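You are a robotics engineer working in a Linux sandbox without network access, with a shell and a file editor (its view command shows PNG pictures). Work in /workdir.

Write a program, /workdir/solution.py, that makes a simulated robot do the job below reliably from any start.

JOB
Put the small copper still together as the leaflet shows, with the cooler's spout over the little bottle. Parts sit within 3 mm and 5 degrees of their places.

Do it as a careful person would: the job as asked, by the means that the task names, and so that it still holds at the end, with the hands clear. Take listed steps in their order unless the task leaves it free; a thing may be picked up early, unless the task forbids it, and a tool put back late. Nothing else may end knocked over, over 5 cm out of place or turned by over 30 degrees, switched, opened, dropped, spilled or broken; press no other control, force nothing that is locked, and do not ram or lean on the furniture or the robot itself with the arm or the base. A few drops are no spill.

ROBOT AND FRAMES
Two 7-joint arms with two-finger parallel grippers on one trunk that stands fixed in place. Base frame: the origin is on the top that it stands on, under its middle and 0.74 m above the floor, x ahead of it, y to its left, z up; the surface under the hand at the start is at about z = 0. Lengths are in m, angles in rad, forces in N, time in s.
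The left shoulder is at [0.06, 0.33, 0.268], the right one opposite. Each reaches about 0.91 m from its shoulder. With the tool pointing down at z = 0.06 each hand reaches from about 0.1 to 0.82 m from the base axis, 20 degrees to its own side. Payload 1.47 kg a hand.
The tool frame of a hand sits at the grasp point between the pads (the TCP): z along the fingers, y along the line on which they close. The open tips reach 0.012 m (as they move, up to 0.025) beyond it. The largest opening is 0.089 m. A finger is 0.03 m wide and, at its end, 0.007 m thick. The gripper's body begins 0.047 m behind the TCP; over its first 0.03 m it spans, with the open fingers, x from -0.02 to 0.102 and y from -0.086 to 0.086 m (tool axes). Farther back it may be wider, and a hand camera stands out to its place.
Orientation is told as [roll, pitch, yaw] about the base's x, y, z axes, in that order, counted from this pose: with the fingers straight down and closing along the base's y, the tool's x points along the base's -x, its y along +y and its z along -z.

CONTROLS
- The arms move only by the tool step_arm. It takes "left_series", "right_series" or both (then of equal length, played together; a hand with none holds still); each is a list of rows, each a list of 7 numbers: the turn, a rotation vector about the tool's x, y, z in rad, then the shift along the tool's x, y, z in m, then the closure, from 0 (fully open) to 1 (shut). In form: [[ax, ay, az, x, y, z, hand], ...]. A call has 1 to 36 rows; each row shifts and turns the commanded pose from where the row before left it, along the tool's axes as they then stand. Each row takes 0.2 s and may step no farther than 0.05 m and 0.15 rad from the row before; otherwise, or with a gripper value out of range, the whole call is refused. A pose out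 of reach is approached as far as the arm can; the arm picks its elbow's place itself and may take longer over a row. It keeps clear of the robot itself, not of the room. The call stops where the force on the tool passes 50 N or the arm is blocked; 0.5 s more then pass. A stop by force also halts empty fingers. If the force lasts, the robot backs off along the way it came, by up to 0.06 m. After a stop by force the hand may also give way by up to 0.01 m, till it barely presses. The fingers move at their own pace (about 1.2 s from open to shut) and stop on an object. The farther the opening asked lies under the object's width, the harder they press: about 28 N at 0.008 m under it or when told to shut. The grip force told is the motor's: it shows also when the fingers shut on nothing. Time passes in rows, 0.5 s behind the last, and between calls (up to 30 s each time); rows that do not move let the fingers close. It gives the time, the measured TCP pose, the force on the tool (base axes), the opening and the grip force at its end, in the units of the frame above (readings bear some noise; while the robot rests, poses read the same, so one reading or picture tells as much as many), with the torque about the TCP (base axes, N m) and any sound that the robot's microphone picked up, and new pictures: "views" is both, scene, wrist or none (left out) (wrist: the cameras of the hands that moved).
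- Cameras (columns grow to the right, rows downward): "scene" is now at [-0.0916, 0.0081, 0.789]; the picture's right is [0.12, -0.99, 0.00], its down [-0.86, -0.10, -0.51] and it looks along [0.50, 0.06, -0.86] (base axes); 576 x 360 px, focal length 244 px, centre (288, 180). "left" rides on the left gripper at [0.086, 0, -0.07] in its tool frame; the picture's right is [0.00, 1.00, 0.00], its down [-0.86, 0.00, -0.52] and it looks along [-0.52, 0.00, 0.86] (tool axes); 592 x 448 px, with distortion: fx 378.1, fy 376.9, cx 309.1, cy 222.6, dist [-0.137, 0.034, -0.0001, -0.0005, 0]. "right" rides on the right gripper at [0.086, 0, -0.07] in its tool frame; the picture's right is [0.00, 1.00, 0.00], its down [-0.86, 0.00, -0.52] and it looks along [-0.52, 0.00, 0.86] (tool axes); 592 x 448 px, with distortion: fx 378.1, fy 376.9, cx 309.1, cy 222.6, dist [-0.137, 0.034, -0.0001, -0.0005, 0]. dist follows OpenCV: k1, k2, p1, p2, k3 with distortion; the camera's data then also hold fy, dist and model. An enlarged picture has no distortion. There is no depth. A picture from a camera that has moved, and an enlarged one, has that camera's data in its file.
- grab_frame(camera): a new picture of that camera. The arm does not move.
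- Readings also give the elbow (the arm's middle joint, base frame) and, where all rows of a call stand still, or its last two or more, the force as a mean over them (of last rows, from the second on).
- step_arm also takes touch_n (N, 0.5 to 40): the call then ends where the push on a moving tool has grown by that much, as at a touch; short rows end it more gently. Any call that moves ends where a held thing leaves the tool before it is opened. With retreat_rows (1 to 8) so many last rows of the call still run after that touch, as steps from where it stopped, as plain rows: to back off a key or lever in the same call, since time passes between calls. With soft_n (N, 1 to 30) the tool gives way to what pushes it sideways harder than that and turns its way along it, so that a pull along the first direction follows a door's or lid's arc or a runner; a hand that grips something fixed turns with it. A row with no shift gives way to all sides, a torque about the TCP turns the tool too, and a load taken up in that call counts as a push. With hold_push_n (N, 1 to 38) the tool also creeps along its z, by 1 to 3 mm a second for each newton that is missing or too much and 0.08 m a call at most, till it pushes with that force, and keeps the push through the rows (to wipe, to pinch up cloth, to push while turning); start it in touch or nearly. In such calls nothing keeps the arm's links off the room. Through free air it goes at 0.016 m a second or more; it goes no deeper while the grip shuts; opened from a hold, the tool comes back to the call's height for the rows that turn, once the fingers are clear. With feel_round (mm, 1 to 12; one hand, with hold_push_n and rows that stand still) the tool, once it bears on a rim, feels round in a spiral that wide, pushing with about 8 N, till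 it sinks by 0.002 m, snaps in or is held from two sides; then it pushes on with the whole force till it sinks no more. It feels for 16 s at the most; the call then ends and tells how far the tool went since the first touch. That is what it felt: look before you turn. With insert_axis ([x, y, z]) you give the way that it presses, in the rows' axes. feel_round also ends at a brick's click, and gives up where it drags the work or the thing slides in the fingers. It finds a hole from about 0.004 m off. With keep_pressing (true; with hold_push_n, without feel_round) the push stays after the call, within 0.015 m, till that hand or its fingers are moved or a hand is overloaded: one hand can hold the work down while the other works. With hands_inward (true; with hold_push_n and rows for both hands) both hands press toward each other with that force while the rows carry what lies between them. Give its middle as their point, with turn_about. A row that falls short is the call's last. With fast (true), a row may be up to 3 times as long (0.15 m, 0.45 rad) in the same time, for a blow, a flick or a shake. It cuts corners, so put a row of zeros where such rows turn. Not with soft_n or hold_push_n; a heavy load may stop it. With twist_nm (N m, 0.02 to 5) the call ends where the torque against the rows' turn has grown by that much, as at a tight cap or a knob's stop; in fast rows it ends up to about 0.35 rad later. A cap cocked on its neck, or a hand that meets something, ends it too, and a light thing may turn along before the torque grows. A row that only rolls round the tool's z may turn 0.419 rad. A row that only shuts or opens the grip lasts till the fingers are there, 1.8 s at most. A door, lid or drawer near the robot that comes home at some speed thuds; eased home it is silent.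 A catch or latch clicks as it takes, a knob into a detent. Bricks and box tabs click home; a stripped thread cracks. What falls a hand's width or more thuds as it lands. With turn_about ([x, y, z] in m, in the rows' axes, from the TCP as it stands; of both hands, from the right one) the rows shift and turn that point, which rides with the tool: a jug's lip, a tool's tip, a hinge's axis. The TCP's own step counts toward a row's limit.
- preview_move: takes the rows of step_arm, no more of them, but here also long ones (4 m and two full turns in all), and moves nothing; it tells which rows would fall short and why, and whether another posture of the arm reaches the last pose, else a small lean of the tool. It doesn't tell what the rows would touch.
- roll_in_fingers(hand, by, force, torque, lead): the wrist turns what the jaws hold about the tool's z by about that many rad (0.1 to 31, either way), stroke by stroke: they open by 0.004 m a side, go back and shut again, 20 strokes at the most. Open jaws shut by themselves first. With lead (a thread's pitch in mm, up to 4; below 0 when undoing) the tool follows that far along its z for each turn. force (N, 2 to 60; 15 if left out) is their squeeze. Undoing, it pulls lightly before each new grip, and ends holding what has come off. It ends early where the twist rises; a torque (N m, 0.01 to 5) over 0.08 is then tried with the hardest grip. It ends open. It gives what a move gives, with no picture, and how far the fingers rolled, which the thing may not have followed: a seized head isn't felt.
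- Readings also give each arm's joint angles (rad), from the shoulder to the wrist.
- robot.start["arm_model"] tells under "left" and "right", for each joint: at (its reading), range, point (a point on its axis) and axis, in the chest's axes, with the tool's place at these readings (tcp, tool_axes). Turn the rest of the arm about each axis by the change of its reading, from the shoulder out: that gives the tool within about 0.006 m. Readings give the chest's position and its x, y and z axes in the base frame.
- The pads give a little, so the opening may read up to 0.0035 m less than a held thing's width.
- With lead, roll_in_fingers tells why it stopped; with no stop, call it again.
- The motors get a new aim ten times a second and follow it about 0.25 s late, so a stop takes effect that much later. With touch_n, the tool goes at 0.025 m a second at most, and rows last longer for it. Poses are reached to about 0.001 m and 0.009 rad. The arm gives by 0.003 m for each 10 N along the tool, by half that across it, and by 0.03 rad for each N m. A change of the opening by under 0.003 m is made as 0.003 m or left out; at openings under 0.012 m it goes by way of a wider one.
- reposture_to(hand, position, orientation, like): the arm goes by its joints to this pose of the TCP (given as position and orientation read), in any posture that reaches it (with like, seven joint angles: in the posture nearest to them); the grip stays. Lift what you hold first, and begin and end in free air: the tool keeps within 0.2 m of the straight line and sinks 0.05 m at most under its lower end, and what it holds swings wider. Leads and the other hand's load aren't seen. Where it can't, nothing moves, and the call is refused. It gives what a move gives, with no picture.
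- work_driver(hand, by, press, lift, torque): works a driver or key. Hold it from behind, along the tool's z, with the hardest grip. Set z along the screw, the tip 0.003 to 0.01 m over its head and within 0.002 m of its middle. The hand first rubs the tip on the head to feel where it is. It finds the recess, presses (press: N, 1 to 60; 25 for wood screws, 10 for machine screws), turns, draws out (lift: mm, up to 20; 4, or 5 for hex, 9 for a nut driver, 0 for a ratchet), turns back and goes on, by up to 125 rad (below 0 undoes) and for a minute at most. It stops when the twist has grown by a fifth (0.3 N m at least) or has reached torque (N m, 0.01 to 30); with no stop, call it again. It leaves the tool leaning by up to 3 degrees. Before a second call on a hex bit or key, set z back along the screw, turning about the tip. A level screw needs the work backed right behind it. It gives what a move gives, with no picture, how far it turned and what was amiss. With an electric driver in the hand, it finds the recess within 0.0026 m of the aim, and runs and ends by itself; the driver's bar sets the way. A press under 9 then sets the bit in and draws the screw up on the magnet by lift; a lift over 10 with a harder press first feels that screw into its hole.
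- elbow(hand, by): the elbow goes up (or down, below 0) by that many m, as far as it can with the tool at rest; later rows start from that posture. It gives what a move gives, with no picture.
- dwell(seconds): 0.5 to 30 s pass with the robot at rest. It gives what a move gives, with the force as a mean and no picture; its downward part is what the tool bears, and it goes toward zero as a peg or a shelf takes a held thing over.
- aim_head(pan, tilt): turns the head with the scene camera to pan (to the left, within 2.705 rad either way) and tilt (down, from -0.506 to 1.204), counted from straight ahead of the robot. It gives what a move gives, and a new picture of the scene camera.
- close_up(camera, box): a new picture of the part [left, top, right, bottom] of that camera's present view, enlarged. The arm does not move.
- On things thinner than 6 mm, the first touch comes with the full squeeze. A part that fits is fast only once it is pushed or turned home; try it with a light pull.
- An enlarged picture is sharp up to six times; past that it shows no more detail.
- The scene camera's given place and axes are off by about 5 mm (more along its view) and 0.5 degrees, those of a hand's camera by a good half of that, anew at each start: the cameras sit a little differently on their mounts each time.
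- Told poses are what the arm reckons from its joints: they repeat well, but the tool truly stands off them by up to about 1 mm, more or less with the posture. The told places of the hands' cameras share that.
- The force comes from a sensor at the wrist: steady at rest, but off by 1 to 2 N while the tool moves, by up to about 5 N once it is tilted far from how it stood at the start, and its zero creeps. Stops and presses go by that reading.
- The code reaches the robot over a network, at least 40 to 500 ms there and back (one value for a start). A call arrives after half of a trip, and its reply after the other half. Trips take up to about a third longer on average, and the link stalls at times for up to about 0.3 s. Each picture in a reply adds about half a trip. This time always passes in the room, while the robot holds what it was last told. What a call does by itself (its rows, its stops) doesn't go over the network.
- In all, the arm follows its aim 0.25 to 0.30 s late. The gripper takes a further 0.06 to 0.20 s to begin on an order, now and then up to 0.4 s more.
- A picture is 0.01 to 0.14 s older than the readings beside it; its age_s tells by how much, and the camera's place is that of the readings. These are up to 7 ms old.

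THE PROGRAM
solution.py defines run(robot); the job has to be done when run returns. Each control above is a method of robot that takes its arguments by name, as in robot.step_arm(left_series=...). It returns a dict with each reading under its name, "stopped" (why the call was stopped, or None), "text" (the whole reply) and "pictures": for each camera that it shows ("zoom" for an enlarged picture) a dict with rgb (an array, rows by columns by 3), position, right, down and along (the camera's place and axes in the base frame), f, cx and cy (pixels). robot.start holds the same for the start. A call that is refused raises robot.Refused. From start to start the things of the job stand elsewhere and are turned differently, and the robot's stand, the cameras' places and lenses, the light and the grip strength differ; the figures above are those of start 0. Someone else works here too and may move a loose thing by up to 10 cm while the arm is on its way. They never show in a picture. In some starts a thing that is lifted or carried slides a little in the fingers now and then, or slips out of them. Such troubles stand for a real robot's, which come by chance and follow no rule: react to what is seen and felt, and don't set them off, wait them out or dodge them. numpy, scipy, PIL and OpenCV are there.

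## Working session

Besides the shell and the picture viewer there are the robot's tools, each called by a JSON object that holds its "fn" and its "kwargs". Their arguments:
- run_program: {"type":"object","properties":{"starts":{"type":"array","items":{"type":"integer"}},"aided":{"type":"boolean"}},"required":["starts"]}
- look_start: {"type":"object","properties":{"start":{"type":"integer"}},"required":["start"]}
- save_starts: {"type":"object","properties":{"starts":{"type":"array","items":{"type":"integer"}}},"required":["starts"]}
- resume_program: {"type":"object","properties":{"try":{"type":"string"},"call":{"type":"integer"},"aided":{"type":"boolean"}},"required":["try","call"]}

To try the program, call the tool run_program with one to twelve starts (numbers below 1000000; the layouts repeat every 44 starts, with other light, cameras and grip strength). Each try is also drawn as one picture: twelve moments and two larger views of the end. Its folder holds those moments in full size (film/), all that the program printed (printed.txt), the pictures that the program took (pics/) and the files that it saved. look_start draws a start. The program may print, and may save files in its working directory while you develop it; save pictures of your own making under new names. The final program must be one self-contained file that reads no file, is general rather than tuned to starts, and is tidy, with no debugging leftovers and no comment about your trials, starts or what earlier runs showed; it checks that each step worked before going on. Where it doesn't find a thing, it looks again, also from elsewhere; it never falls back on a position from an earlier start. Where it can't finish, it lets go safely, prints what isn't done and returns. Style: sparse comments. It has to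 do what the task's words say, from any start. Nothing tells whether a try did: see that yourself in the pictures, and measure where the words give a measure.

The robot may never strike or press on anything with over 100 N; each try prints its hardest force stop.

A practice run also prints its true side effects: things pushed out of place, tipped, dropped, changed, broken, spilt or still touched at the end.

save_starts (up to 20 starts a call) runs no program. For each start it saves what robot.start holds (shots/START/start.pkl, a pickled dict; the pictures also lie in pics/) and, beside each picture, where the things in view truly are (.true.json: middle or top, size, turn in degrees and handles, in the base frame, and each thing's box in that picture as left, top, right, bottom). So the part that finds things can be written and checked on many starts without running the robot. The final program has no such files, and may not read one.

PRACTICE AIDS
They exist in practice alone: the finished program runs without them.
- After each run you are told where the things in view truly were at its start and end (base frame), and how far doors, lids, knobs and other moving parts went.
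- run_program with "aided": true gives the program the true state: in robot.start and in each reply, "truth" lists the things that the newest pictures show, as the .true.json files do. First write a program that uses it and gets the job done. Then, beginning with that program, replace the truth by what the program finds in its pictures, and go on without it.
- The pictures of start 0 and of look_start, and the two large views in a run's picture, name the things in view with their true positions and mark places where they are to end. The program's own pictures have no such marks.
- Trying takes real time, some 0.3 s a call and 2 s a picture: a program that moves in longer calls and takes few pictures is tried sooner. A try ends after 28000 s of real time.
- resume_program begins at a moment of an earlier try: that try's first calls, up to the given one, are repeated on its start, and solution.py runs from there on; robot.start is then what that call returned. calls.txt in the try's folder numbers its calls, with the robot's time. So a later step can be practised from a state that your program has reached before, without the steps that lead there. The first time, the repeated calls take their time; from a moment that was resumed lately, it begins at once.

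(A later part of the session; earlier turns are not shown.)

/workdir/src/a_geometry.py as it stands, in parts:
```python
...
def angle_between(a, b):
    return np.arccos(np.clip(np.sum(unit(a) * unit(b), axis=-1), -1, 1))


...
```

```bash
cd /workdir && cat src/d_search.py src/e_arm.py src/f_rig.py
```

```text
# ---------------------------------------------------------------- searching for parts

PAINTS = "cbkuvw"
RIM, INSIDE, OUTSIDE = 60, 40, 24
STEP = np.radians(10)


@lru_cache(None)
def template(shape, polar, azimuth):
    """What a shape looks like from one side: edge points with tangents, painted points and points just beside it."""
    toward = np.sin(polar * STEP) * around(azimuth * STEP) + np.cos(polar * STEP) * UP
    eye = shape.middle + 0.4 * toward
    points, tangents, outward = shape.edges(eye, shape.radius / 12)
    keep = ~shape.blocks(points + 0.7 * MM * outward, eye)
    span = np.linspace(-1.2, 1.2, 30) * shape.radius
    rays = unit(shape.middle + lattice(span, span, [0]).reshape(-1, 3) @ swing(UP, toward).T - eye)
    depth, nearest = np.full(len(rays), 0.4 - shape.radius), np.full(len(rays), np.inf)
    passing = np.zeros_like(rays)
    for _ in range(30):
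        spots = eye + depth[:, None] * rays
        gap = shape.distance(spots)
        passing[gap < nearest], nearest = spots[gap < nearest], np.minimum(gap, nearest)
        depth += np.clip(gap, 0, 0.02)
    inside = passing[nearest < 0.5 * MM]
    inside = inside[shape.colour(inside) != "w"]
    outside = passing[(nearest > 2.5 * MM) & (nearest < 8 * MM)]

    def some(rows, count):
        return rows[np.random.default_rng(0).permutation(max(count, len(rows)))[:count] % len(rows)]

    inside = some(inside, INSIDE)
    return (np.concatenate([some(points[keep], RIM), inside, some(outside, OUTSIDE)]).astype(np.float32),
            some(tangents[keep], RIM).astype(np.float32), np.array([PAINTS.index(c) for c in shape.colour(inside)]))


def layers(view, blur):
    """Edge and paint maps of a view in one stack, with edges widened by blur pixels and an empty border."""
    if ("layers", blur) not in view.cache:
        kernel = cv2.getStructuringElement(cv2.MORPH_ELLIPSE, (2 * (blur // 2) + 1,) * 2)
        slopes = [cv2.GaussianBlur(cv2.dilate(slope, kernel), (0, 0), 0.5 * blur) for slope in view.slopes]
        stack = np.array(slopes + [view.paints[c] for c in PAINTS[:-1]] + [np.ones_like(view.clear)]) * view.clear
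        view.cache["layers", blur] = np.pad(255 * stack, ((0, 0), (1, 1), (1, 1))).astype(np.uint8)
    return view.cache["layers", blur]


def likeness(part, shape, poses, views, blur):
    """How well each pose of a shape explains the edges and colours in the views, and how much of it they show."""
    total, shown = np.zeros(len(poses)), np.zeros(len(poses))
    for view in views:
        local = inverse(view.pose) @ poses
        near = np.flatnonzero(view.contains(view.pixels(apply(local, shape.middle[None])[:, 0]), -20))
        if not len(near):
            continue
        local = local[near]
        toward = unit(inverse(local)[:, :3, 3] - shape.middle)
        polar, azimuth = np.rint(angle_between(toward, UP) / STEP), np.rint(heading(toward) / STEP)
        if len(shape.solids) == 1:
            local, azimuth = local @ spin(heading(toward)), 0 * azimuth
        keys, index = np.unique(polar + 1j * azimuth, return_inverse=True)
        points, tangents, paints = (np.array(rows)[index] for rows in
                                    zip(*[template(shape, key.real, key.imag) for key in keys]))
        local = local.astype(np.float32)
        points, tangents = apply(local, points), tangents @ np.swapaxes(local[:, :3, :3], 1, 2)
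        flat = points[..., :2] / np.maximum(points[..., 2:], 0.01)
        direction = np.rint(heading(tangents[..., :2] - flat[:, :RIM] * tangents[..., 2:]) * 8 / np.pi).astype(int) % 8
        column, row = (np.clip(flat[..., i] * view.f + (view.centre[i] + 1.5), 0, view.size[i] + 1).astype(int)
                       for i in (0, 1))
        stack = layers(view, blur).reshape(14, -1)
        cells = row * (view.size[0] + 2) + column
        rim, inside, outside = np.split(cells, [RIM, RIM + INSIDE], axis=1)
        spill = np.max([stack[8 + PAINTS.index(c)][outside] for c in part.paints], axis=0)
        total[near] += (stack[direction, rim].mean(1) + 0.5 * stack[8 + paints, inside].mean(1)
                        - 0.4 * spill.mean(1)) / 255
        shown[near] += stack[-1][cells].mean(1) / 255
    return total / (shown + 0.25), shown


def spout_likeness(pose, views):
    spout, values = COOLER.shape.solids[1], []
    for view in views:
        eye = apply(inverse(pose), view.eye)
        points, tangents, _ = spout.edges(eye, 3 * MM)
        pixels = view.project(apply(pose, points))
        keep = view.contains(pixels) & ~COOLER.body.blocks(points, eye)
        direction = np.rint(heading(view.project(apply(pose, points + MM * tangents)) - pixels) * 8 / np.pi)
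        column, row = (pixels[keep] + 1.5).astype(int).T
        stack = layers(view, 2)
        values.append([stack[direction[keep].astype(int) % 8, row, column].sum(), stack[-1, row, column].sum()])
    found, shown = np.sum(values, axis=0)
    return found / (shown + 255 * 10)


def hints(part, views, count, region=TABLE):
    """Places on the table where the views show a part's colours."""
    spots = lattice(*[np.arange(a, b, 0.005) for a, b in region.T], [0.02, 0.04, 0.06])
    total, shown = np.zeros(spots.shape[:3]), np.zeros(spots.shape[:3])
    for view in views:
        stack = layers(view, 4)
        paint = stack[[8 + PAINTS.index(c) for c in part.hue]].max(0)
        column, row = np.moveaxis(np.clip(view.project(spots) + 1.5, 0, view.size + 1).astype(int), -1, 0)
        total += paint[row, column] / 255
        shown += stack[-1][row, column] / 255
    size = part.body.radius / 0.005
    share = total / (shown + 0.5)
    heat = (gaussian_filter(share, (0.4 * size,) * 2 + (0,)) - 0.7 * gaussian_filter(share, (size,) * 2 + (0,))).max(-1)
    peaks = np.flatnonzero((heat == maximum_filter(heat, 7)) & (heat > 0.03))
    return spots[:, :, 0].reshape(-1, 3)[peaks[np.argsort(-heat.flat[peaks])[:count]]]


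def anneal(rate, poses, shift, turn, settle, random):
    """Climbs from a crowd of poses to the best few that differ. rate(poses, blur) scores them."""
    poses = settle(poses)
    scores, starts = rate(poses, 4), []
    while len(starts) < 4 and scores.max() > -1:
        starts.append(poses[scores.argmax()])
        scores[angle_between(poses[:, :3, 2], starts[-1][:3, 2]) < 0.6] = -1
    best = np.repeat(np.array(starts)[:, None], 4, axis=1)
    for scale, blur in ((1, 4), (0.7, 4), (0.5, 2), (0.35, 2), (0.25, 1), (0.15, 1)):
        crowd = np.tile(best, (1, 20, 1, 1))
        noise = random.normal(size=(2, crowd.size // 16, 3)) * scale * (np.arange(crowd.size // 16) % 80 >= 4)[:, None]
        flat = crowd.reshape(-1, 4, 4)
        flat = settle(frame(flat[:, :3, 3] + noise[0] * shift, rot(noise[1] * turn) @ flat[:, :3, :3]))
        scores = rate(flat, blur).reshape(len(best), -1)
        order = np.argsort(-scores, axis=1)[:, :4]
        best = np.take_along_axis(flat.reshape(crowd.shape), order[..., None, None], axis=1)
    order = np.argsort(-scores.max(1))
    return best[order, 0], scores.max(1)[order]


def rested(shape, poses, ground):
    """The poses lowered or raised until the shape rests on the ground, a function of position."""
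    points = apply(poses, shape.balls[:, :3])
    return shifted(poses, np.outer(np.max(ground(points) - points[..., 2] + shape.balls[:, 3], axis=1), UP))


def search_near(part, spot, views, ground, random):
    """The best poses of a part that rests near a spot, with their scores."""
    shape = part.shape if part is PIPE else part.body
    count = 2400
    if part is PIPE:
        axes = rot(np.outer(random.uniform(0, 7, count), UP)) @ rot([0, np.pi / 2, 0]) @ rot(
            np.outer(random.choice([-1.5, 1.5], count), UP))
    else:
        lean = random.choice([0, 0, 0.4, 0.4, 1.57, 1.57, 1.57, 2, 2, 3], count) + random.normal(0, 0.08, count)
        axes = rot(lean[:, None] * around(random.uniform(0, 7, count)))
    centred = frame(-shape.middle)
    scatter = random.normal(size=(count, 3)) * (0.6 if part is PIPE else 0.17) * shape.radius

    def rate(poses, blur):
        return likeness(part, shape, poses @ centred, views, blur)[0]

    def settle(poses):
        return rested(shape, poses @ centred, ground) @ inverse(centred)

    poses, scores = anneal(rate, frame(spot + scatter, axes), 3 * MM, 0.15, settle, random)
    return poses @ centred, scores


# ---------------------------------------------------------------- kinematics

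class Arm:
    def __init__(self, start, hand):
        model = start["arm_model"][hand]
        chest = frame(start["chest position"], np.array(start["chest axes"]).T)
        self.rest, self.limits = np.array(model["at"]), np.array(model["range"]).T
        self.points, self.axes = apply(chest, model["point"]), unit(model["axis"] @ chest[:3, :3].T)
        self.tool = tool_pose(start, hand)
        self.twists = np.zeros((7, 4, 4))
        self.twists[:, :3, :3] = np.cross(np.eye(3), self.axes[:, None])
        self.twists[:, :3, 3] = np.cross(self.points, self.axes)
        self.shoulder, _, _, elbow, wrist, _, flange = self.points
        knee = wrist + 0.18 * self.axes[4] * np.sign(self.axes[4] @ (elbow - wrist))
        runs = [(0, self.shoulder - 0.06 * self.axes[1], self.shoulder + 0.06 * self.axes[1], 0.056),
                (2, self.shoulder, elbow, 0.064), (3, elbow, knee, 0.062), (3, knee, wrist, 0.05),
                (4, wrist - 0.06 * self.axes[5], wrist + 0.06 * self.axes[5], 0.045),
                (5, flange - 0.13 * self.tool[:3, 2], flange, 0.045)]
        table = np.array([[link, *centre, radius] for link, a, b, radius in runs for centre in spaced(a, b, 0.045)])
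        self.link, self.centres, self.radii = table[:, 0].astype(int), table[:, 1:4], table[:, 4]

    def links(self, joints):
        turn = (joints - self.rest)[..., None, None]
        moves = np.eye(4) + np.sin(turn) * self.twists + (1 - np.cos(turn)) * (self.twists @ self.twists)
        for i in range(1, 7):
            moves[..., i, :, :] = moves[..., i - 1, :, :] @ moves[..., i, :, :]
        return moves

    def balls(self, joints):
        moves = self.links(joints)[..., self.link, :3, :]
        centres = (moves[..., :3] @ self.centres[..., None])[..., 0] + moves[..., 3]
        return np.concatenate([centres, np.broadcast_to(self.radii[:, None], centres.shape[:-1] + (1,))], -1)

    def solve(self, poses, joints, rounds):
        """Joint angles for a list of tool poses, from a guess, and whether they reach. The last joint isn't limited."""
        joints = np.array(np.broadcast_to(joints, (len(poses), 7)))
        for i in range(rounds + 1):
            moves = self.links(joints)
            tool = moves[:, 6] @ self.tool
            error = np.concatenate([poses[:, :3, 3] - tool[:, :3, 3],
                                    0.3 * rotvec(poses[:, :3, :3] @ np.swapaxes(tool[:, :3, :3], 1, 2))], -1)
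            if i == rounds:
                return joints, np.linalg.norm(error, axis=-1) < 3 * MM
            axes = (moves[..., :3, :3] @ self.axes[..., None])[..., 0]
            points = (moves[..., :3, :3] @ self.points[..., None])[..., 0] + moves[..., :3, 3]
            transposed = np.concatenate([np.cross(axes, tool[:, None, :3, 3] - points), 0.3 * axes], -1)
            jacobian = np.swapaxes(transposed, 1, 2)
            ease = 0.15 * (self.rest - joints)[..., None] * np.array([[0.2], [1], [0.6], [0], [0.3], [0], [0]])
            ease *= i < rounds - 3
            step = ease + transposed @ np.linalg.solve(jacobian @ transposed + 2e-4 * np.eye(6),
                                                       error[..., None] - jacobian @ ease)
            joints += step[..., 0] / np.maximum(np.abs(step).max(1) / 0.35, 1)
            joints[:, :6] = np.clip(joints[:, :6], *self.limits[:, :6])

    def follow(self, path, joints):
        """Joint angles along a path of tool poses, or None if it can't be followed."""
        track = []
        for pose in path:
            (joints,), (reached,) = self.solve(pose[None], joints, 4)
            if not reached:
                return None
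            track.append(joints)
        return np.array(track)

    def slack(self, joints):
        return np.minimum(joints - self.limits[0], self.limits[1] - joints).min(-1)


def tool_pose(reading, hand):
    return frame(reading[hand + "_position"],
                 Rotation.from_euler("xyz", reading[hand + "_orientation"]).as_matrix() @ DOWNWARD)


# ---------------------------------------------------------------- the robot

HANDS = {"left": 1, "right": -1}
CAMERA_IN_TOOL = frame((0.086, 0, -0.07), np.array([[0, 1, 0], [-0.8561, 0, -0.5168], [-0.5168, 0, 0.8561]]).T)


def glide(a, b, roll=0.0, bow=(0, 0, 0), pitch=0.04):
    """Tool poses from a to b, in steps that make a row each. roll adds whole turns, bow bends the line."""
    tilt = rotvec(swing(a[:3, 2], b[:3, 2]))
    roll += rotvec((rot(tilt) @ a[:3, :3]).T @ b[:3, :3])[2]
    line = b[:3, 3] - a[:3, 3]
    count = 1 + int(max((np.linalg.norm(line) + 2 * np.linalg.norm(bow)) / pitch,
                        np.linalg.norm([*tilt, roll]) / 0.135))
    share = np.arange(1, count + 1)[:, None] / count
    return frame(a[:3, 3] + share * line + np.sin(np.pi * share) * bow,
                 rot(share * tilt) @ a[:3, :3] @ rot(share * roll * UP))


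def apart(a, b):
    """Distance and angle between two poses."""
    return np.linalg.norm(a[:3, 3] - b[:3, 3]), np.linalg.norm(rotvec(a[:3, :3].T @ b[:3, :3]))


def upright_tool(yaw, pitch=0.0):
    return Rotation.from_euler("xyz", [0, pitch, yaw]).as_matrix() @ DOWNWARD


def looking_at(spot, distance, yaw, pitch):
    axes = upright_tool(yaw, pitch)
    return frame(spot - axes @ apply(CAMERA_IN_TOOL, distance * UP), axes)


class Rig:
    def __init__(self, robot):
        self.robot, self.state = robot, dict(robot.start)
        self.arms = {hand: Arm(robot.start, hand) for hand in HANDS}
        self.aim = {hand: self.tool(hand) for hand in HANDS}
        self.closure = dict.fromkeys(HANDS, 0.0)
        self.mount = {camera: np.eye(4) for camera in (*HANDS, "scene")}

    def call(self, control, **arguments):
        reply = getattr(self.robot, control)(**arguments)
        self.state.update(reply)
        return reply

    def tool(self, hand):
        return tool_pose(self.state, hand)

    def joints(self, hand):
        return np.array(self.state[hand + "_joint angles"])

    def width(self, hand):
        return max(0.0, round(self.state[hand + "_grip_width"], 4))

    def force(self, hand):
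        return np.array(self.state[hand + "_wrist_force"])

    def arm_shape(self, hand):
        return Shape(Balls(self.arms[hand].balls(self.joints(hand)))), np.eye(4)

    def rows(self, hand, path):
        steps = inverse(np.array([self.aim[hand], *path[:-1]])) @ path
        return np.column_stack([rotvec(steps[:, :3, :3]), steps[:, :3, 3], [self.closure[hand]] * len(path)]).tolist()

    def allows(self, hand, path):
        rows = self.rows(hand, path[np.unique(np.linspace(0, len(path) - 1, 36).astype(int))])
        try:
            return "every row is in reach" in self.robot.preview_move(**{hand + "_series": rows})["text"]
        except self.robot.Refused:
            return False

    def follow(self, hand, path, **guard):
        """Moves the tool through poses and tells whether it got to the last one."""
        for first in range(0, len(path), 36):
            piece = path[first:first + 36]
            stopped = self.call("step_arm", **{hand + "_series": self.rows(hand, piece)}, **guard)["stopped"]
            gap, angle = apart(self.tool(hand), piece[-1])
            if stopped or gap > 6 * MM or angle > 0.06:
                self.aim[hand] = self.tool(hand)
                return False
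            self.aim[hand] = piece[-1]
        return True

    def slide(self, hand, goal, pitch=0.04, **guard):
        return self.follow(hand, glide(self.aim[hand], goal, pitch=pitch), **guard)

    def grip(self, hand, opening):
        self.closure[hand] = float(np.clip(1 - opening / FULL_OPENING, 0, 1))
        self.call("step_arm", **{hand + "_series": [[0.0] * 6 + [self.closure[hand]]]})

    def look(self, camera, box=None):
        height, width = self.robot.start["pictures"][camera]["rgb"].shape[:2]
        box = np.clip([0, 0, width, height] if box is None else box, 0, [width, height] * 2)
        picture = self.call("close_up", camera=camera, box=[int(edge) for edge in box])["pictures"]["zoom"]
        masks = [(gripper(self.width(hand), 1), self.tool(hand)) for hand in HANDS]
        masks += [(CAMERA, self.tool(hand)) for hand in HANDS if hand != camera]
        return View(camera, picture, self.mount, masks + [*map(self.arm_shape, HANDS), (TRUNK, np.eye(4))])
```

```bash
cd /workdir && cat src/g_world.py src/h_plan.py; cat dev/plan1.py dev/prep.py dev/views.py dev/build.sh dev/colours.py | head -220
```

```text
# ---------------------------------------------------------------- what is where

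def carried(poses, balls):
    centres = apply(poses, balls[:, :3])
    return np.concatenate([centres, np.broadcast_to(balls[:, 3:], centres.shape[:-1] + (1,))], -1)


def clearance(balls, things, cap=0.03):
    """The least gap between each set of balls and the things, up to a cap."""
    gaps = np.full(balls.shape[:-1], cap)
    if not gaps.size:
        return np.zeros(balls.shape[:-2])
    centres, radii = balls[..., :3], balls[..., 3]
    box = lattice(*np.array([centres.reshape(-1, 3).min(0), centres.reshape(-1, 3).max(0)]).T).reshape(-1, 3)
    for shape, pose in things:
        back, reach = inverse(pose), cap + radii.max()
        corners = apply(back, box)
        solids = [s for s in shape.solids if np.all(corners.min(0) < s.bounds[1] + reach)
                  and np.all(corners.max(0) > s.bounds[0] - reach)]
        local = apply(back, centres) if solids else None
        for solid in solids:
            beyond = np.maximum(solid.bounds[0] - local, local - solid.bounds[1])
            near = np.maximum(np.maximum(beyond[..., 0], beyond[..., 1]), beyond[..., 2]) - radii < gaps
            gaps[near] = np.minimum(gaps[near], solid.distance(local[near]) - radii[near])
    return gaps.min(-1)


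def best_placing(view, probes, xs, ys, yaws):
    """The pose on the table at which the probes (points, map, weight) collect the most."""
    grid = lattice(xs, ys, yaws).reshape(-1, 3)
    poses, score = shifted(spin(grid[:, 2]), grid * [1, 1, 0]), 0
    for points, values, weight in probes:
        pixels = np.clip(view.project(apply(poses, points)) + 1.5, 0, view.size + 1).astype(int)
        score += weight * np.pad(values * view.clear, 1)[pixels[..., 1], pixels[..., 0]].mean(1)
    return poses[score.argmax()], score.max()


class World:
    def __init__(self):
        self.stand = self.leaflet = None
        self.poses = {}
        self.random = np.random.default_rng(0)

    def things(self, without=None):
        found = [(shape, np.eye(4)) for shape in (FURNITURE, TRUNK, MAST)]
        if self.stand is not None:
            found += [(shape, self.stand) for shape in (STAND, BOARD, HOLDER)]
        if self.leaflet is not None:
            found += [(LEAFLET_FACE, self.leaflet @ LEAFLET_LEAN), (LEAFLET_BACK, self.leaflet)]
        return found + [(part.shape, pose) for part, pose in self.poses.items() if part is not without]

    def in_front(self, part):
        return [(STAND, self.stand), (HOLDER, self.stand)] + [
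            (other.shape, pose) for other, pose in self.poses.items() if other is not part]

    def ground(self, points):
        local, height = apply(inverse(self.stand), points)[..., :2], np.zeros(points.shape[:-1])
        for low, high in (BOARD.bounds, STAND.solids[0].bounds):
            height[np.all((local > low[:2]) & (local < high[:2]), -1)] = high[2]
        return height

    def seat(self, part):
        return self.stand @ SEATS[part]

    def find_stand(self, view):
        plate = lattice(np.linspace(-50, 50, 3), np.linspace(-104, 104, 5), [PLATE_TOP]).reshape(-1, 3) * MM
        border = np.array([(x, y, BOARD_TOP) for x in (-85, -45, 0, 45, 95) for y in (-140, -95, 0, 95, 140)
                           if abs(x) > 70 or abs(y) > 120]) * MM
        cup, well = (np.array([[*spot, z]]) * MM + 0.018 * around(np.arange(6.0))
                     for spot, z in ((CUP, 128), (FIRE_WELL, PLATE_TOP)))
        light = np.log((view.smooth(2.0).mean(-1) + 8) / (np.median(view.rgb) + 8))
        probes = [(plate, light, -1), (border, light, 1), (cup, view.paints["b"], 0.5), (well, view.paints["k"], 0.3)]
        pose, _ = best_placing(view, probes, np.arange(0.2, 0.5, 0.008), np.arange(-0.25, 0.3, 0.008),
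                               np.radians(np.arange(0, 360, 6)))
        pose, support = fit_pose(Shape(*STAND.solids, *BOARD.solids), pose, [view], [5 * MM, 5 * MM, 0, 0, 0, 0.02],
                                 [0.016, 0.008, 0.004])
        if support > 0.25:
            self.stand = pose
        return support > 0.25

    def find_leaflet(self, view):
        def border(inset):
            foot = [(0, y, inset) for y in np.linspace(-0.2, 0.2, 12)]
            sides = [(0, side * (0.21 - inset), z) for side in (-1, 1) for z in np.linspace(0.01, 0.16, 6)]
            return apply(LEAFLET_LEAN, foot + sides)

        white = view.paints["p"]
        pose, score = best_placing(view, [(border(6 * MM), white, 1), (border(-8 * MM), white, -1)],
                                   np.arange(0.35, 0.7, 0.005), np.arange(-0.5, 0.5, 0.005), np.arange(-0.3, 0.3, 0.025))
        if score > 0.35:
            self.leaflet = pose
        return score > 0.35

    def calibrate(self, views, mount):
        """Fits the stand's pose and the seats of the cameras on their mounts to views from several sides."""
        def placed(x):
            return self.stand @ frame(x[:3], rot(x[3] * UP)), {c: nudge(x[4 + 6 * i:]) for i, c in enumerate(mount)}

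        def sights(x):
            stand, mounts = placed(x)
            return [(view.remounted(mounts), shape, stand, [(other, stand) for other in others])
                    for view in views for shape, others in ((STAND, [HOLDER]), (BOARD, [STAND, HOLDER]))]

        errors = np.concatenate([np.repeat([6 * MM, 0.01] if camera == "scene" else [3 * MM, 0.006], 3)
                                 for camera in mount])
        x, support = align(sights, [6 * MM, 6 * MM, 0.3 * MM, 0.008, *0.66 * errors],
                           [0.022, 0.014, 0.008, 0.004, 0.002, 0.001], [0.05, 0.05, 0.3 * MM, 0.1, *errors])
        if support > 0.4:
            self.stand, mounts = placed(x)
            mount.update(mounts)
        return support > 0.4

    def search(self, parts, views, region=TABLE):
        """Looks for parts all over a region. The better match gets a place that two parts would claim."""
        views = [view.masked((Shape(STAND.solids[1]), self.stand)) for view in views]
        for part in parts:
            self.poses.pop(part, None)
        finds = []
        for part in parts:
            taken = [(other.shape, pose) for other, pose in self.poses.items()]
            taken += [(other.shape, pose) for score, other, pose in finds if score > 0.8]
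            spots = [spot for spot in hints(part, views, 12, region)
                     if clearance(np.array([[*spot[:2], 0.03, 0]]), taken) > 0.003]
            for spot in spots[:7]:
                poses, scores = search_near(part, spot, views, self.ground, self.random)
                finds += [(score, part, pose) for pose, score in zip(poses, scores) if score > 0.62]
        for _, part, pose in sorted(finds, key=lambda find: -find[0]):
            if part not in self.poses and clearance(carried(pose, part.body.balls), self.things()) > -5 * MM:
                if part is DRUM and pose[2, 2] < 0:
                    pose = pose @ frame(2 * part.shape.middle, rot([np.pi, 0, 0]))
                self.poses[part] = self.turn_spout(pose, views) if part is COOLER else pose
                self.refine(part, views, 2 * MM)

    def turn_spout(self, pose, views):
        poses = pose @ spin(np.radians(np.arange(0, 360, 4)))
        free = clearance(carried(poses, COOLER.shape.balls), self.things(COOLER)) > -4 * MM
        scores = [spout_likeness(turned, views) for turned in poses]
        return poses[np.argmax(scores + 1.0 * free)]

    def refine(self, part, views, slack):
        """Fits a part's pose to views, from where it is thought to be. Returns how well it then matches."""
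        pose = self.poses[part]
        turn = 0.7 * slack / part.shape.radius
        spread = np.array([slack] * 3 + [turn, turn, 0 if part.round else turn])
        pose, support = fit_pose(part.shape, pose, views, spread, [3 * slack, 1.5 * slack, 2 * MM, 1 * MM],
                                 self.in_front(part), 3 * spread, pose @ frame(part.body.middle))
        self.poses[part] = pose
        return support


# ---------------------------------------------------------------- planning grasps and routes

STANDOFF = 0.075
SPINS = spin(np.radians(np.arange(0, 360, 15)))


@dataclass
class Transfer:
    part: Part
    hand: str
    grasp: np.ndarray  # the tool's pose in the part's frame
    width: float
    goal: np.ndarray
    cost: float


def pad_placings(part, width, low, high, slant):
    """Tool poses, at a slant to the part's axis, with the pads on a stretch of it, the firmest first."""
    axes, line = rot([0, slant, 0]) @ DOWNWARD, np.outer(np.linspace(low, high, 41), UP)
    found = []
    for height, depth in product(np.arange(low - 0.012, high + 0.0125, 0.002), (0.004, 0.008, 0.013, 0.02)):
        pose = frame(height * UP - (fingertip(width) - depth) * axes[:, 2], axes)
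        x, _, z = apply(inverse(pose), line).T
        inset = np.minimum(0.015 - np.abs(x), 0.0225 - np.abs(fingertip(width) - 0.0225 - z))
        held = np.mean(inset > 0) * (high - low)
        if held > 0.005 and inset.max() > 0.004:
            lever = np.linalg.norm(line[inset > 0].mean(0) - part.body.middle) * abs(np.sin(slant))
            found.append((0.009 / held + 0.004 / min(inset.max(), 0.012) + 10 * lever, pose))
    return sorted(found, key=lambda option: option[0])


@lru_cache(None)
def grasps(part):
    """Ways to hold a part, each at every spin about its axis: tool poses in its frame, finger openings and costs."""
    found = []
    for radius, low, high in part.grips:
        width = round(2 * radius, 4)
        balls = np.concatenate([gripper(width).balls, CAMERA.balls])
        needed = balls[:, 3] + np.where(balls[:, 2] < -0.03, 5 * MM, -0.4 * MM)
        for slant in np.radians(np.arange(-180, 180, 15)):
            kept = []
            for cost, pose in pad_placings(part, width, low, high, slant):
                if (len(kept) < 7 and all(np.linalg.norm(pose[:3, 3] - other) > 5.5 * MM for other in kept)
                        and np.all(part.body.distance(apply(pose, balls[:, :3])) > needed)):
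                    kept.append(pose[:3, 3])
                    costs = np.full(len(SPINS), cost)
                    if not part.round:
                        tube = [(Shape(part.shape.solids[1]), np.eye(4))]
                        costs[clearance(carried(SPINS @ pose, hand_balls(width)), tube, 3 * MM) < 2 * MM] = np.inf
                    found.append((SPINS @ pose, [width] * len(SPINS), costs))
    return tuple(map(np.array, zip(*found)))


def backed(tools, distance):
    return tools @ frame(-distance * UP)


def lean_cost(tools):
    lean = angle_between(tools[..., :3, 2], -UP)
    return np.where(lean < 1.45, 0.8 * lean + 0.7 * lean ** 2, np.inf)


def densely(path):
    return np.concatenate([path, frame((path[1:, :3, 3] + path[:-1, :3, 3]) / 2, path[1:, :3, :3])])


class Planner:
    def __init__(self, rig, world):
        self.rig, self.world = rig, world

    def obstacles(self, hand, without=None):
        other, = set(HANDS) - {hand}
        return self.world.things(without) + [self.rig.arm_shape(other)] + [
            (shape, self.rig.tool(other)) for shape in (gripper(FULL_OPENING), CAMERA)]

    def arm_gap(self, hand, joints, things):
        arm = self.rig.arms[hand]
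        return clearance(arm.balls(joints)[..., arm.link >= 3, :], things, 0.06)

    def strain(self, hand, tools, widths, things):
        """How awkward tool poses are to move into and out of; infinite where the hand or the arm can't be."""
        arm, cost, gaps = self.rig.arms[hand], np.full(len(tools), np.inf), np.full(len(tools), 0.012)
        for width, distance in product(np.unique(widths), (0, STANDOFF / 2, STANDOFF)):
            pick = (widths == width) & (gaps > 1.5 * MM)
            balls = carried(backed(tools[pick], distance), hand_balls(width))
            gaps[pick] = np.minimum(gaps[pick], clearance(balls, things, 0.012))
        free = gaps > 1.5 * MM
        if free.any():
            tools, joints, worst = tools[free], arm.rest, 0
            for poses, rounds in ((tools, 30), (backed(tools, STANDOFF), 6), (shifted(tools, 0.06 * UP), 6)):
                joints, reached = arm.solve(poses, joints, rounds)
                slack = arm.slack(np.column_stack([joints[:, :6], wrap(joints[:, 6])]))
                gap = self.arm_gap(hand, joints, things)
                span = np.linalg.norm(backed(poses, 0.25)[:, :3, 3] - arm.shoulder, axis=-1)
                awkward = 2 * ramp(slack, 0.7, 0) ** 2 + 1.5 * ramp(gap, 0.06, 0) ** 2 + 2 * ramp(span, 0.4, 0.75) ** 2
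                worst = np.maximum(worst, np.where(reached & (slack > 0.03) & (gap > 0.008), awkward, np.inf))
            cost[free] = worst + 0.004 / gaps[free] - 1 / 3
        return cost

    def transfers(self, part, goals, any_spin):
        """Ways to take a part from where it is to one of the goal poses, about the easiest first."""
        held, widths, costs = grasps(part)
        picks, places = self.world.poses[part] @ held, goals[:, None, None] @ held
        before, after = np.nonzero(np.eye(len(SPINS)) + any_spin)
        turn = angle_between(picks[:, before, :3, 1], places[:, :, after, :3, 1])
        hope = (costs + lean_cost(picks))[:, before] + lean_cost(places)[:, :, after] + 0.08 * turn
        strains = {hand: (np.full(picks.shape[:-2], np.nan), np.full(places.shape[:-2], np.nan)) for hand in HANDS}
        offered = -np.inf
        for bound in hope.min() + np.array([0.7, 1.6, 3, np.inf]):
            goal, style, pair = np.nonzero(hope < bound)
            totals = []
            for hand, known in strains.items():
                total = hope[goal, style, pair]
                for tools, strain, index in zip((picks, places), known,
                                                ((style, before[pair]), (goal, style, after[pair]))):
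                    new = np.zeros(strain.shape, bool)
                    new[tuple(axis[total < np.inf] for axis in index)] = True
                    new &= np.isnan(strain)
                    strain[new] = self.strain(hand, tools[new], np.broadcast_to(widths, new.shape)[new],
                                              self.obstacles(hand, part))
                    total = total + np.nan_to_num(strain[index], nan=np.inf, posinf=np.inf)
                totals.append(total)
            totals = np.array(totals)
            sides, chosen = np.nonzero((totals >= offered) & (totals < bound))
            for side, i in sorted(zip(sides, chosen), key=lambda at: totals[at]):
                yield Transfer(part, list(HANDS)[side], held[style[i], before[pair[i]]], widths[style[i], 0],
                               goals[goal[i]] @ SPINS[after[pair[i]] - before[pair[i]]], totals[side, i])
            offered = bound

    def raised(self, hand, part, pose):
        """How far a part must rise from a pose to be free of everything."""
        rises = np.arange(0.03, 0.125, 0.005)
        balls = carried(shifted(pose, np.outer(rises, UP)), part.shape.balls)
        return rises[np.argmax(clearance(balls, self.obstacles(hand, part), 0.018))] * UP

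    def routes(self, hand, start, joints, goal, width, part=None, grasp=None):
        """Paths from start to goal that keep clear of things, the lowest first, with the joints at their end."""
        arm, things = self.rig.arms[hand], self.obstacles(hand, part)
        balls = [gripper(width).balls, CAMERA.balls] + ([carried(inverse(grasp), part.shape.balls)] if part else [])
        balls = np.concatenate(balls)
        margin = min(0.025, clearance(carried(np.array([start, goal]), balls), things).min() - 3 * MM)
        outward = unit(((start[:3, 3] + goal[:3, 3]) / 2 - arm.shoulder) * [1, 1, 0])
        heights = [0, *(max(start[2, 3], goal[2, 3]) + np.array([0, 0.04, 0.09, 0.15, 0.22, 0.3]))]
        for bow, height in product((0, 0.13), heights):
            a, b = (shifted(pose, max(height - pose[2, 3], 0) * UP) for pose in (start, goal))
            for roll in (0, 2 * np.pi, -2 * np.pi):
                legs = [glide(start, a), glide(a, b, roll, bow * outward), glide(b, goal)]
                path = np.concatenate([piece for leg in legs for piece in (leg, leg[-1:])])
                if clearance(carried(densely(path), balls), things).min() >= margin:
                    track = arm.follow(path, joints)
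                    if (track is not None and arm.slack(track[3:]).min() >= 0
                            and self.arm_gap(hand, track[3:], things).min() > 0.005):
                        yield path, track[-1]

    def rehearse(self, transfer):
        """The path to the part, if the arm can take it there and on to its goal. Otherwise the end that fails."""
        part, hand, width, rig = transfer.part, transfer.hand, transfer.width, self.rig
        pick, place = self.world.poses[part] @ transfer.grasp, transfer.goal @ transfer.grasp
        ready = backed(pick, STANDOFF)
        lifted = shifted(pick, self.raised(hand, part, self.world.poses[part]))
        hover = shifted(place, self.raised(hand, part, transfer.goal))
        for path, joints in islice(self.routes(hand, rig.aim[hand], rig.joints(hand), ready,
                                               min(width + GAPE, FULL_OPENING)), 3):
            taking = np.concatenate([path, glide(ready, pick), glide(pick, lifted)])
            if rig.allows(hand, taking):
                for onward, _ in islice(self.routes(hand, lifted, joints, hover, width, part, transfer.grasp), 3):
                    if rig.allows(hand, np.concatenate([taking, onward, glide(hover, place),
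                                                        glide(place, backed(place, STANDOFF))])):
                        return path, None
                return None, place
        return None, pick

    def choose(self, part, goals, any_spin, limit=np.inf):
        """The easiest transfer that the arm can do, with the path to the part."""
        failed = []
        for transfer in self.transfers(part, goals, any_spin):
            if len(failed) >= 12 or transfer.cost > limit:
                break
            ends = self.world.poses[part] @ transfer.grasp, transfer.goal @ transfer.grasp
            if not any(hand == transfer.hand and np.all(np.less(apart(end, pose), (0.06, 0.33)))
                       for hand, pose in failed for end in ends):
                path, bad = self.rehearse(transfer)
                if bad is None:
                    return transfer, path
                failed.append((transfer.hand, bad))
        return None

    def free_spots(self, part, count):
        """Level, open places to set a part down, the roomiest near it first."""
        spots = lattice(np.arange(0.2, 0.5, 0.015), np.arange(-0.35, 0.42, 0.015), [0]).reshape(-1, 3)
        foot = np.ptp(part.body.bounds[:, 0]) / 2 + 0.012
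        levels = self.world.ground(spots[:, None] + foot * around(np.arange(0, 6.3, 0.5)))
        spots[:, 2] = levels[:, 0]
        spots = spots[(np.ptp(levels, axis=1) == 0) & (levels[:, 0] < PLATE_TOP * MM)]
        things = [thing for thing in self.world.things(part) if thing[0] not in (FURNITURE, BOARD)]
        room = clearance(np.pad(spots[:, None] + np.outer([0.02, 0.06, 0.12], UP), ((0, 0), (0, 0), (0, 1))), things, 0.13)
        merit = room - 0.15 * np.linalg.norm(spots - self.world.poses[part][:3, 3], axis=-1)
        chosen = []
        for i in np.argsort(-merit):
            if room[i] > np.abs(part.shape.bounds[:, :2]).max() + 0.02 and all(
                    np.linalg.norm(spots[i] - spot) > 0.07 for spot in chosen):
                chosen.append(spots[i])
        return np.array(chosen[:count]).reshape(-1, 3)

    def plan(self, part, seat):
        """A transfer to the seat or, failing that, to a better stance on the table."""
        pose, spots = self.world.poses[part], self.free_spots(part, 4)
        options = [(seat[None], part.round, 5.5)]
        if len(spots) and part is not PIPE:
            options.append((frame(spots), True, 7))
        options.append((seat[None], part.round, np.inf))
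        if len(spots):
            turned = (SPINS[::2] @ frame(axes=pose[:3, :3]) @ frame(-part.shape.middle))[None]
            options.append((rested(part.shape, shifted(turned, spots[:2, None]).reshape(-1, 4, 4), self.world.ground),
                            False, np.inf))
        for goals, any_spin, limit in options:
            found = self.choose(part, goals, any_spin, limit)
            if found:
                return found
        return None
import sys; sys.path.insert(0,'dev')
from views import *
def setup(run):
    f=run+'/world.pkl'
    S=pickle.load(open(f"shots/{run.split('start')[1]}/start.pkl",'rb'))
    class R: start=S
    rig=Rig(R()); w=World()
    if not os.path.exists(f):
        W,T,P=survey(run); w.stand=P; t=T['still leaflet']; w.leaflet=frame(np.array(t['centre'])*[1,1,0])@spin(np.radians(t['yaw']+90))@frame([-.0965,0,0])
        w.poses[PIPE]=w.stand@PIPE_IN_HOLDER; w.search([BOTTLE,DRUM,BOILER,COLUMN,COOLER,HEAD,BURNER],W)
        pickle.dump((w.stand,w.leaflet,{p.name:x for p,x in w.poses.items()}),open(f,'wb'))
    w.stand,w.leaflet,ps=pickle.load(open(f,'rb')); w.poses={p:ps[p.name] for p in PARTS}
    D=pickle.load(open(run+'/data.pkl','rb')); rig.state.update(D[0]['s']); rig.aim={h:rig.tool(h) for h in HANDS}; rig.allows=lambda *a:True
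    return rig,w
def desc(T):
    return '(%.0f %.0f %.0f) lean %.0f to %.0f cam %.0f'%(*T[:3,3]*1e3,np.degrees(angle_between(T[:3,2],-UP)),np.degrees(heading(-T[:3,2])),np.degrees(heading(T[:3,0])))
if __name__=='__main__':
  for p in PARTS: t0=time.time(); print(p.name,len(grasps(p)[0]),round(time.time()-t0,1),end='; ')
  for run in [RUNS[int(a)] for a in sys.argv[1:]] or RUNS:
    rig,w=setup(run); pl=Planner(rig,w); print('\n',run)
    for p in PARTS:
        t0=time.time(); r=pl.plan(p,w.seat(p)); tr=r and r[0]
        print('  %-6s tilt %3.0f %.1fs'%(p.name,np.degrees(angle_between(w.poses[p][:3,2],w.seat(p)[:3,2])),time.time()-t0),tr and '%s w%.0f c%.1f pick %s place %s'%(tr.hand[0],tr.width*1e3,tr.cost,desc(w.poses[p]@tr.grasp),desc(tr.goal@tr.grasp)))
        w.poses[p]=w.seat(p)
import sys; sys.path.insert(0,'dev')
from colours import *
import os
RUNS=[f'runs/010_start{s}' for s in (1,8,14,21,25,38)]+[f'runs/009_start{s}' for s in (0,19,34)]
def prepared(run):
    mount={c:np.eye(4) for c in('left','right','scene')}
    V,T=load(run+'/data.pkl',mount)
    f=run+'/cal.pkl'
    if os.path.exists(f):
        m,P=pickle.load(open(f,'rb')); mount.update(m)
    else:
        P,x,s=calib([v for v in V if not v.tag.startswith('part')],frame(np.array(T['still stand']['centre'])*[1,1,0]),[STAND,BOARD]); print(run,s,x[:4]*1e3)
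        pickle.dump((mount,P),open(f,'wb'))
    return V,T,P
if __name__=='__main__':
    np.set_printoptions(precision=2,suppress=True,linewidth=150)
    for run in RUNS:
        V,T,P=prepared(run)
        for n,t in T.items():
            if n in NAMES or 'pipe' in n: print('  ',n,t['centre'],t['size'],t['yaw'],t.get('tilt'))
import sys; sys.path.insert(0,'dev')
from prep import *
np.set_printoptions(precision=2,suppress=True,linewidth=150)
def survey(run):
    V,T,P=prepared(run); D=pickle.load(open(run+'/data.pkl','rb'))
    S=pickle.load(open(f"shots/{run.split('start')[1]}/start.pkl",'rb')); arms={h:Arm(S,h) for h in('left','right')}
    W=[]
    for v,d in zip(V,D):
        if v.f<500 and not v.tag.startswith('part'):
            v.masks+=[(Shape(Balls(arms[h].balls(np.array(d['s'][h+'_joint angles'])))),np.eye(4)) for h in arms]+[(TRUNK,np.eye(4))]
            W.append(v)
    return W,T,P
def ground_of(P):
    def ground(p):
        q=apply(inverse(P),p)[...,:2]; out=np.zeros(q.shape[:-1])
        for b in (BOARD.bounds,STAND.solids[0].bounds):
            out[np.all((q>b[0,:2])&(q<b[1,:2]),-1)]=b[1,2]
        return out
    return ground
if __name__=='__main__':
    ims=[]
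    for run in RUNS[:4]:
        W,T,P=survey(run)
        for v in (W[0],W[3],W[6]):
            p=v.paints
            im=p['c'][...,None]*[0,0,255]+p['b'][...,None]*[0,255,0]+p['k'][...,None]*[120,120,120]+p['u'][...,None]*[255,120,0]+p['v'][...,None]*[255,0,120]
            im=np.clip(im,0,255)*v.clear[...,None]+(1-v.clear[...,None])*v.rgb[...,::-1]*.6
            ims.append(im.astype(np.uint8))
    mont(ims,3,'/tmp/a.png',520)
#!/bin/bash
cd /workdir; cat src/*.py > dev/sol.py
import sys; sys.path.insert(0,'dev')
from calib import *
NAMES={'spirit burner':BURNER,'fire drum':DRUM,'copper boiler':BOILER,'brass lavender column':COLUMN,'copper onion head':HEAD,'little bottle':BOTTLE,'copper cooler':COOLER}
def true_pose(part,t):
    R=rot(UP*np.radians(t['yaw']-90)) if part is COOLER else np.eye(3)
    return frame(np.array(t['centre'])-R@part.shape.middle,R)
def render(v,shape,pose):
    c=apply(pose,shape.middle); u=v.project(c); k=int(shape.radius*v.f/np.linalg.norm(c-v.eye)*1.2)
    g=np.stack(np.meshgrid(np.arange(-k,k+1)+int(u[0]),np.arange(-k,k+1)+int(u[1])),-1).reshape(-1,2); g=g[v.contains(g)]
    if not len(g): return g,np.array([],str),np.zeros((0,3))
    d=unit(np.c_[(g-v.centre)/v.f,np.ones(len(g))]@v.pose[:3,:3].T@pose[:3,:3]); e=apply(inverse(pose),v.eye)
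    t=np.full(len(g),np.linalg.norm(c-v.eye)-shape.radius)
    for i in range(40): t+=np.clip(shape.distance(e+t[:,None]*d),0,.01)*.9
    p=e+t[:,None]*d; hit=shape.distance(p)<.5*MM
    D=np.array([s.distance(p) for s in shape.solids]); C=np.array([s.colour(p) for s in shape.solids])[D.argmin(0),np.arange(len(p))]
    return g[hit],C[hit],apply(pose,p[hit])
if __name__=='__main__':
  ims=[];plots=[]
  for st in (0,19,34):
    mount={c:np.eye(4) for c in('left','right','scene')}
    V,T=load(f'runs/009_start{st}/data.pkl',mount)
    P,x,s=calib(V,frame(np.array(T['still stand']['centre'])*[1,1,0]),[STAND,BOARD])
    for v in (V[1],V[8],V[15]):
        g=np.stack(np.meshgrid(np.arange(-.1,.13,.01),np.arange(-.35,.35,.01),[.012]),-1).reshape(-1,3); u=v.project(apply(P,g)); u=u[v.contains(u)].astype(int)
        ref=np.median(v.rgb[u[:,1],u[:,0]],0); print(st,v.camera,ref,np.median(v.rgb.reshape(-1,3),0))
        L=np.log((v.smooth(.7)+8)/(ref+8))
        a=L[...,0]-L[...,1]; b=L[...,2]-L[...,1]; c=L[...,0]
        ims+=[np.clip(np.dstack([128+b*130,128+c*80,128+a*250]),0,255).astype(np.uint8)]
  mont(ims,3,'/tmp/a.png',520)
```

```bash
cd /workdir && python3 - <<'E'
s=open('src/h_plan.py').read()
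s=s.replace("angle_between(picks[:, before, :3, 1], places[:, :, after, :3, 1])","angle_between(picks[..., :3, 1][:, before], places[..., :3, 1][:, :, after])")
open('src/h_plan.py','w').write(s)
E
bash dev/build.sh; (python3 dev/plan1.py 0 1 2 > /tmp/p1.txt 2>&1 &) ; python3 dev/plan1.py 5 6 7 2>&1 | tail -40; sleep 5; cat /tmp/p1.txt
```

```text
burner 174 0.4; drum 167 0.3; boiler 96 0.2; column 165 0.2; head 235 0.4; bottle 229 0.3; cooler 215 0.7; pipe 168 0.6; 
 runs/010_start38
  burner tilt  30 1.3s l w10 c3.0 pick (471 211 57) lean 15 to -3 cam 6 place (308 72 72) lean 15 to -120 cam 60
  drum   tilt  15 2.4s l w58 c2.5 pick (199 399 53) lean 34 to 42 cam 9 place (310 75 73) lean 30 to 30 cam 30
  boiler tilt   0 0.8s r w53 c1.6 pick (245 203 94) lean 0 to 47 cam 43 place (309 75 155) lean 0 to -180 cam 45
  column tilt   2 0.6s l w53 c1.2 pick (349 350 55) lean 2 to 56 cam 2 place (309 75 189) lean 0 to -180 cam 0
  head   tilt   1 0.6s l w18 c1.4 pick (255 -155 93) lean 1 to -97 cam -97 place (309 75 268) lean 0 to -180 cam -90
  bottle tilt  93 2.4s l w16 c5.8 pick (126 -262 33) lean 14 to 29 cam 0 place (249 -229 45) lean 14 to 59 cam 30
  cooler tilt  91 9.0s r w54 c5.6 pick (123 -125 36) lean 46 to -178 cam 7 place (252 -312 60) lean 45 to -45 cam -45
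  pipe   tilt   8 0.2s r w18 c1.2 pick (390 -235 105) lean 0 to 119 cam 90 place (318 10 303) lean 0 to 126 cam 98

 runs/009_start0
  burner tilt  91 1.1s l w35 c2.1 pick (514 313 33) lean 14 to -173 cam 8 place (477 426 33) lean 14 to 127 cam -52
  drum   tilt  22 2.1s l w58 c3.3 pick (221 343 51) lean 25 to 24 cam 7 place (362 79 68) lean 45 to 60 cam 60
  boiler tilt  29 0.7s l w53 c2.0 pick (532 155 87) lean 8 to -94 cam -168 place (358 74 159) lean 30 to -150 cam -150
  column tilt   3 0.7s l w53 c1.0 pick (477 55 59) lean 3 to -1 cam -4 place (359 74 189) lean 0 to -180 cam 0
  head   tilt   0 2.1s l w18 c1.9 pick (328 -202 94) lean 0 to 119 cam -61 place (359 74 268) lean 0 to -180 cam -60
  bottle tilt  93 2.8s l w28 c3.7 pick (206 -257 31) lean 12 to -1 cam 179 place (203 -180 30) lean 12 to 59 cam -121
  cooler tilt   0 1.3s r w54 c1.4 pick (330 -301 72) lean 0 to -53 cam -14 place (377 -56 182) lean 0 to -180 cam -15
  pipe   tilt   8 0.2s r w18 c1.2 pick (440 -236 105) lean 0 to 119 cam 90 place (368 9 303) lean 0 to 127 cam 98

 runs/009_start19
  burner tilt  30 8.2s r w35 c4.2 pick (175 242 36) lean 16 to -24 cam -5 place (231 306 48) lean 16 to -84 cam -65
  drum   tilt  27 2.0s l w58 c1.9 pick (229 448 51) lean 33 to 63 cam 4 place (314 123 69) lean 15 to -30 cam -30
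  boiler tilt   1 0.7s l w53 c1.2 pick (361 266 95) lean 1 to -1 cam 17 place (310 125 155) lean 0 to -180 cam 15
  column tilt   3 0.9s l w53 c0.9 pick (395 396 55) lean 3 to 78 cam 18 place (310 125 189) lean 0 to -180 cam 15
  head   tilt  91 4.6s l w58 c3.0 pick (133 1 35) lean 17 to 38 cam 3 place (341 313 49) lean 17 to 38 cam 3
  bottle tilt   1 1.2s l w28 c2.0 pick (165 -190 51) lean 14 to 55 cam -124 place (267 -5 73) lean 15 to 180 cam -0
  cooler tilt   1 1.5s l w54 c1.5 pick (279 -247 71) lean 14 to 106 cam -75 place (326 -1 180) lean 15 to 105 cam -75
  pipe   tilt   8 0.3s r w18 c1.3 pick (390 -185 105) lean 0 to 119 cam 90 place (318 60 303) lean 0 to 126 cam 98
burner 174 0.4; drum 167 0.3; boiler 96 0.3; column 165 0.2; head 235 0.2; bottle 229 0.3; cooler 215 0.7; pipe 168 0.6; 
 runs/010_start1
  burner tilt   1 1.4s r w10 c2.2 pick (266 167 64) lean 1 to -137 cam 45 place (359 25 70) lean 0 to -180 cam 45
  drum   tilt   0 2.0s r w58 c1.7 pick (269 262 56) lean 15 to -100 cam 80 place (358 20 69) lean 15 to -105 cam 75
  boiler tilt   1 0.4s l w53 c1.1 pick (477 77 94) lean 1 to 62 cam -120 place (359 25 155) lean 0 to -180 cam -120
  column tilt   2 0.6s l w53 c0.9 pick (481 261 56) lean 2 to 64 cam -126 place (359 25 189) lean 0 to -180 cam -120
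  head   tilt 115 6.3s l w58 c1.9 pick (169 -214 40) lean 6 to 17 cam -23 place (382 214 53) lean 6 to 17 cam -23
  bottle tilt  93 2.4s l w16 c4.7 pick (171 -294 33) lean 12 to -0 cam 0 place (185 -241 33) lean 12 to 60 cam 60
  cooler tilt   1 1.6s r w54 c1.5 pick (335 -320 72) lean 1 to -149 cam -50 place (377 -105 182) lean 0 to -180 cam 180
  pipe   tilt   8 0.2s r w18 c1.1 pick (440 -285 105) lean 0 to 119 cam 90 place (368 -40 303) lean 0 to 126 cam 98

 runs/010_start8
  burner tilt   0 1.3s l w10 c2.2 pick (251 -105 65) lean 0 to 61 cam 1 place (309 125 70) lean 0 to -180 cam 0
  drum   tilt   2 0.9s l w58 c3.3 pick (165 380 49) lean 28 to 36 cam 35 place (315 128 73) lean 30 to 30 cam 30
  boiler tilt   1 0.4s l w53 c1.4 pick (354 283 95) lean 1 to 19 cam 3 place (309 125 155) lean 0 to -180 cam 0
  column tilt   4 1.1s l w53 c1.5 pick (328 386 58) lean 16 to 26 cam 12 place (310 125 192) lean 15 to 30 cam 30
  head   tilt   0 0.4s l w18 c1.0 pick (431 102 94) lean 0 to 122 cam -58 place (309 125 268) lean 0 to -180 cam -60
  bottle tilt   2 1.2s l w16 c1.8 pick (167 -178 72) lean 2 to -104 cam 178 place (268 -5 94) lean 0 to -180 cam -180
  cooler tilt   0 1.5s l w54 c1.5 pick (279 -247 71) lean 15 to 106 cam -75 place (326 -2 180) lean 15 to 105 cam -75
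  pipe   tilt   8 0.3s r w18 c1.3 pick (390 -185 105) lean 0 to 119 cam 90 place (318 60 303) lean 0 to 126 cam 98

 runs/010_start14
  burner tilt   3 1.7s r w10 c2.9 pick (249 273 65) lean 3 to -130 cam 47 place (310 125 70) lean 0 to -180 cam 45
  drum   tilt  16 2.7s l w58 c3.1 pick (179 427 55) lean 27 to 65 cam 29 place (313 130 73) lean 30 to 60 cam 60
  boiler tilt  26 0.8s l w53 c1.6 pick (477 206 89) lean 11 to 4 cam -5 place (307 121 156) lean 15 to -120 cam 60
  column tilt   3 0.8s l w53 c1.2 pick (349 379 55) lean 3 to 69 cam 20 place (310 125 189) lean 0 to -180 cam 15
  head   tilt   1 0.6s l w18 c1.0 pick (429 105 93) lean 1 to 37 cam -143 place (310 125 268) lean 0 to -180 cam -150
  bottle tilt   1 1.5s l w28 c2.5 pick (172 -222 51) lean 14 to 74 cam -104 place (268 -5 73) lean 15 to 180 cam -0
  cooler tilt   1 1.6s l w54 c1.5 pick (278 -248 70) lean 15 to 109 cam -76 place (326 -2 180) lean 15 to 105 cam -75
  pipe   tilt   8 0.3s r w18 c1.3 pick (390 -185 105) lean 0 to 119 cam 90 place (318 60 303) lean 0 to 126 cam 98
```

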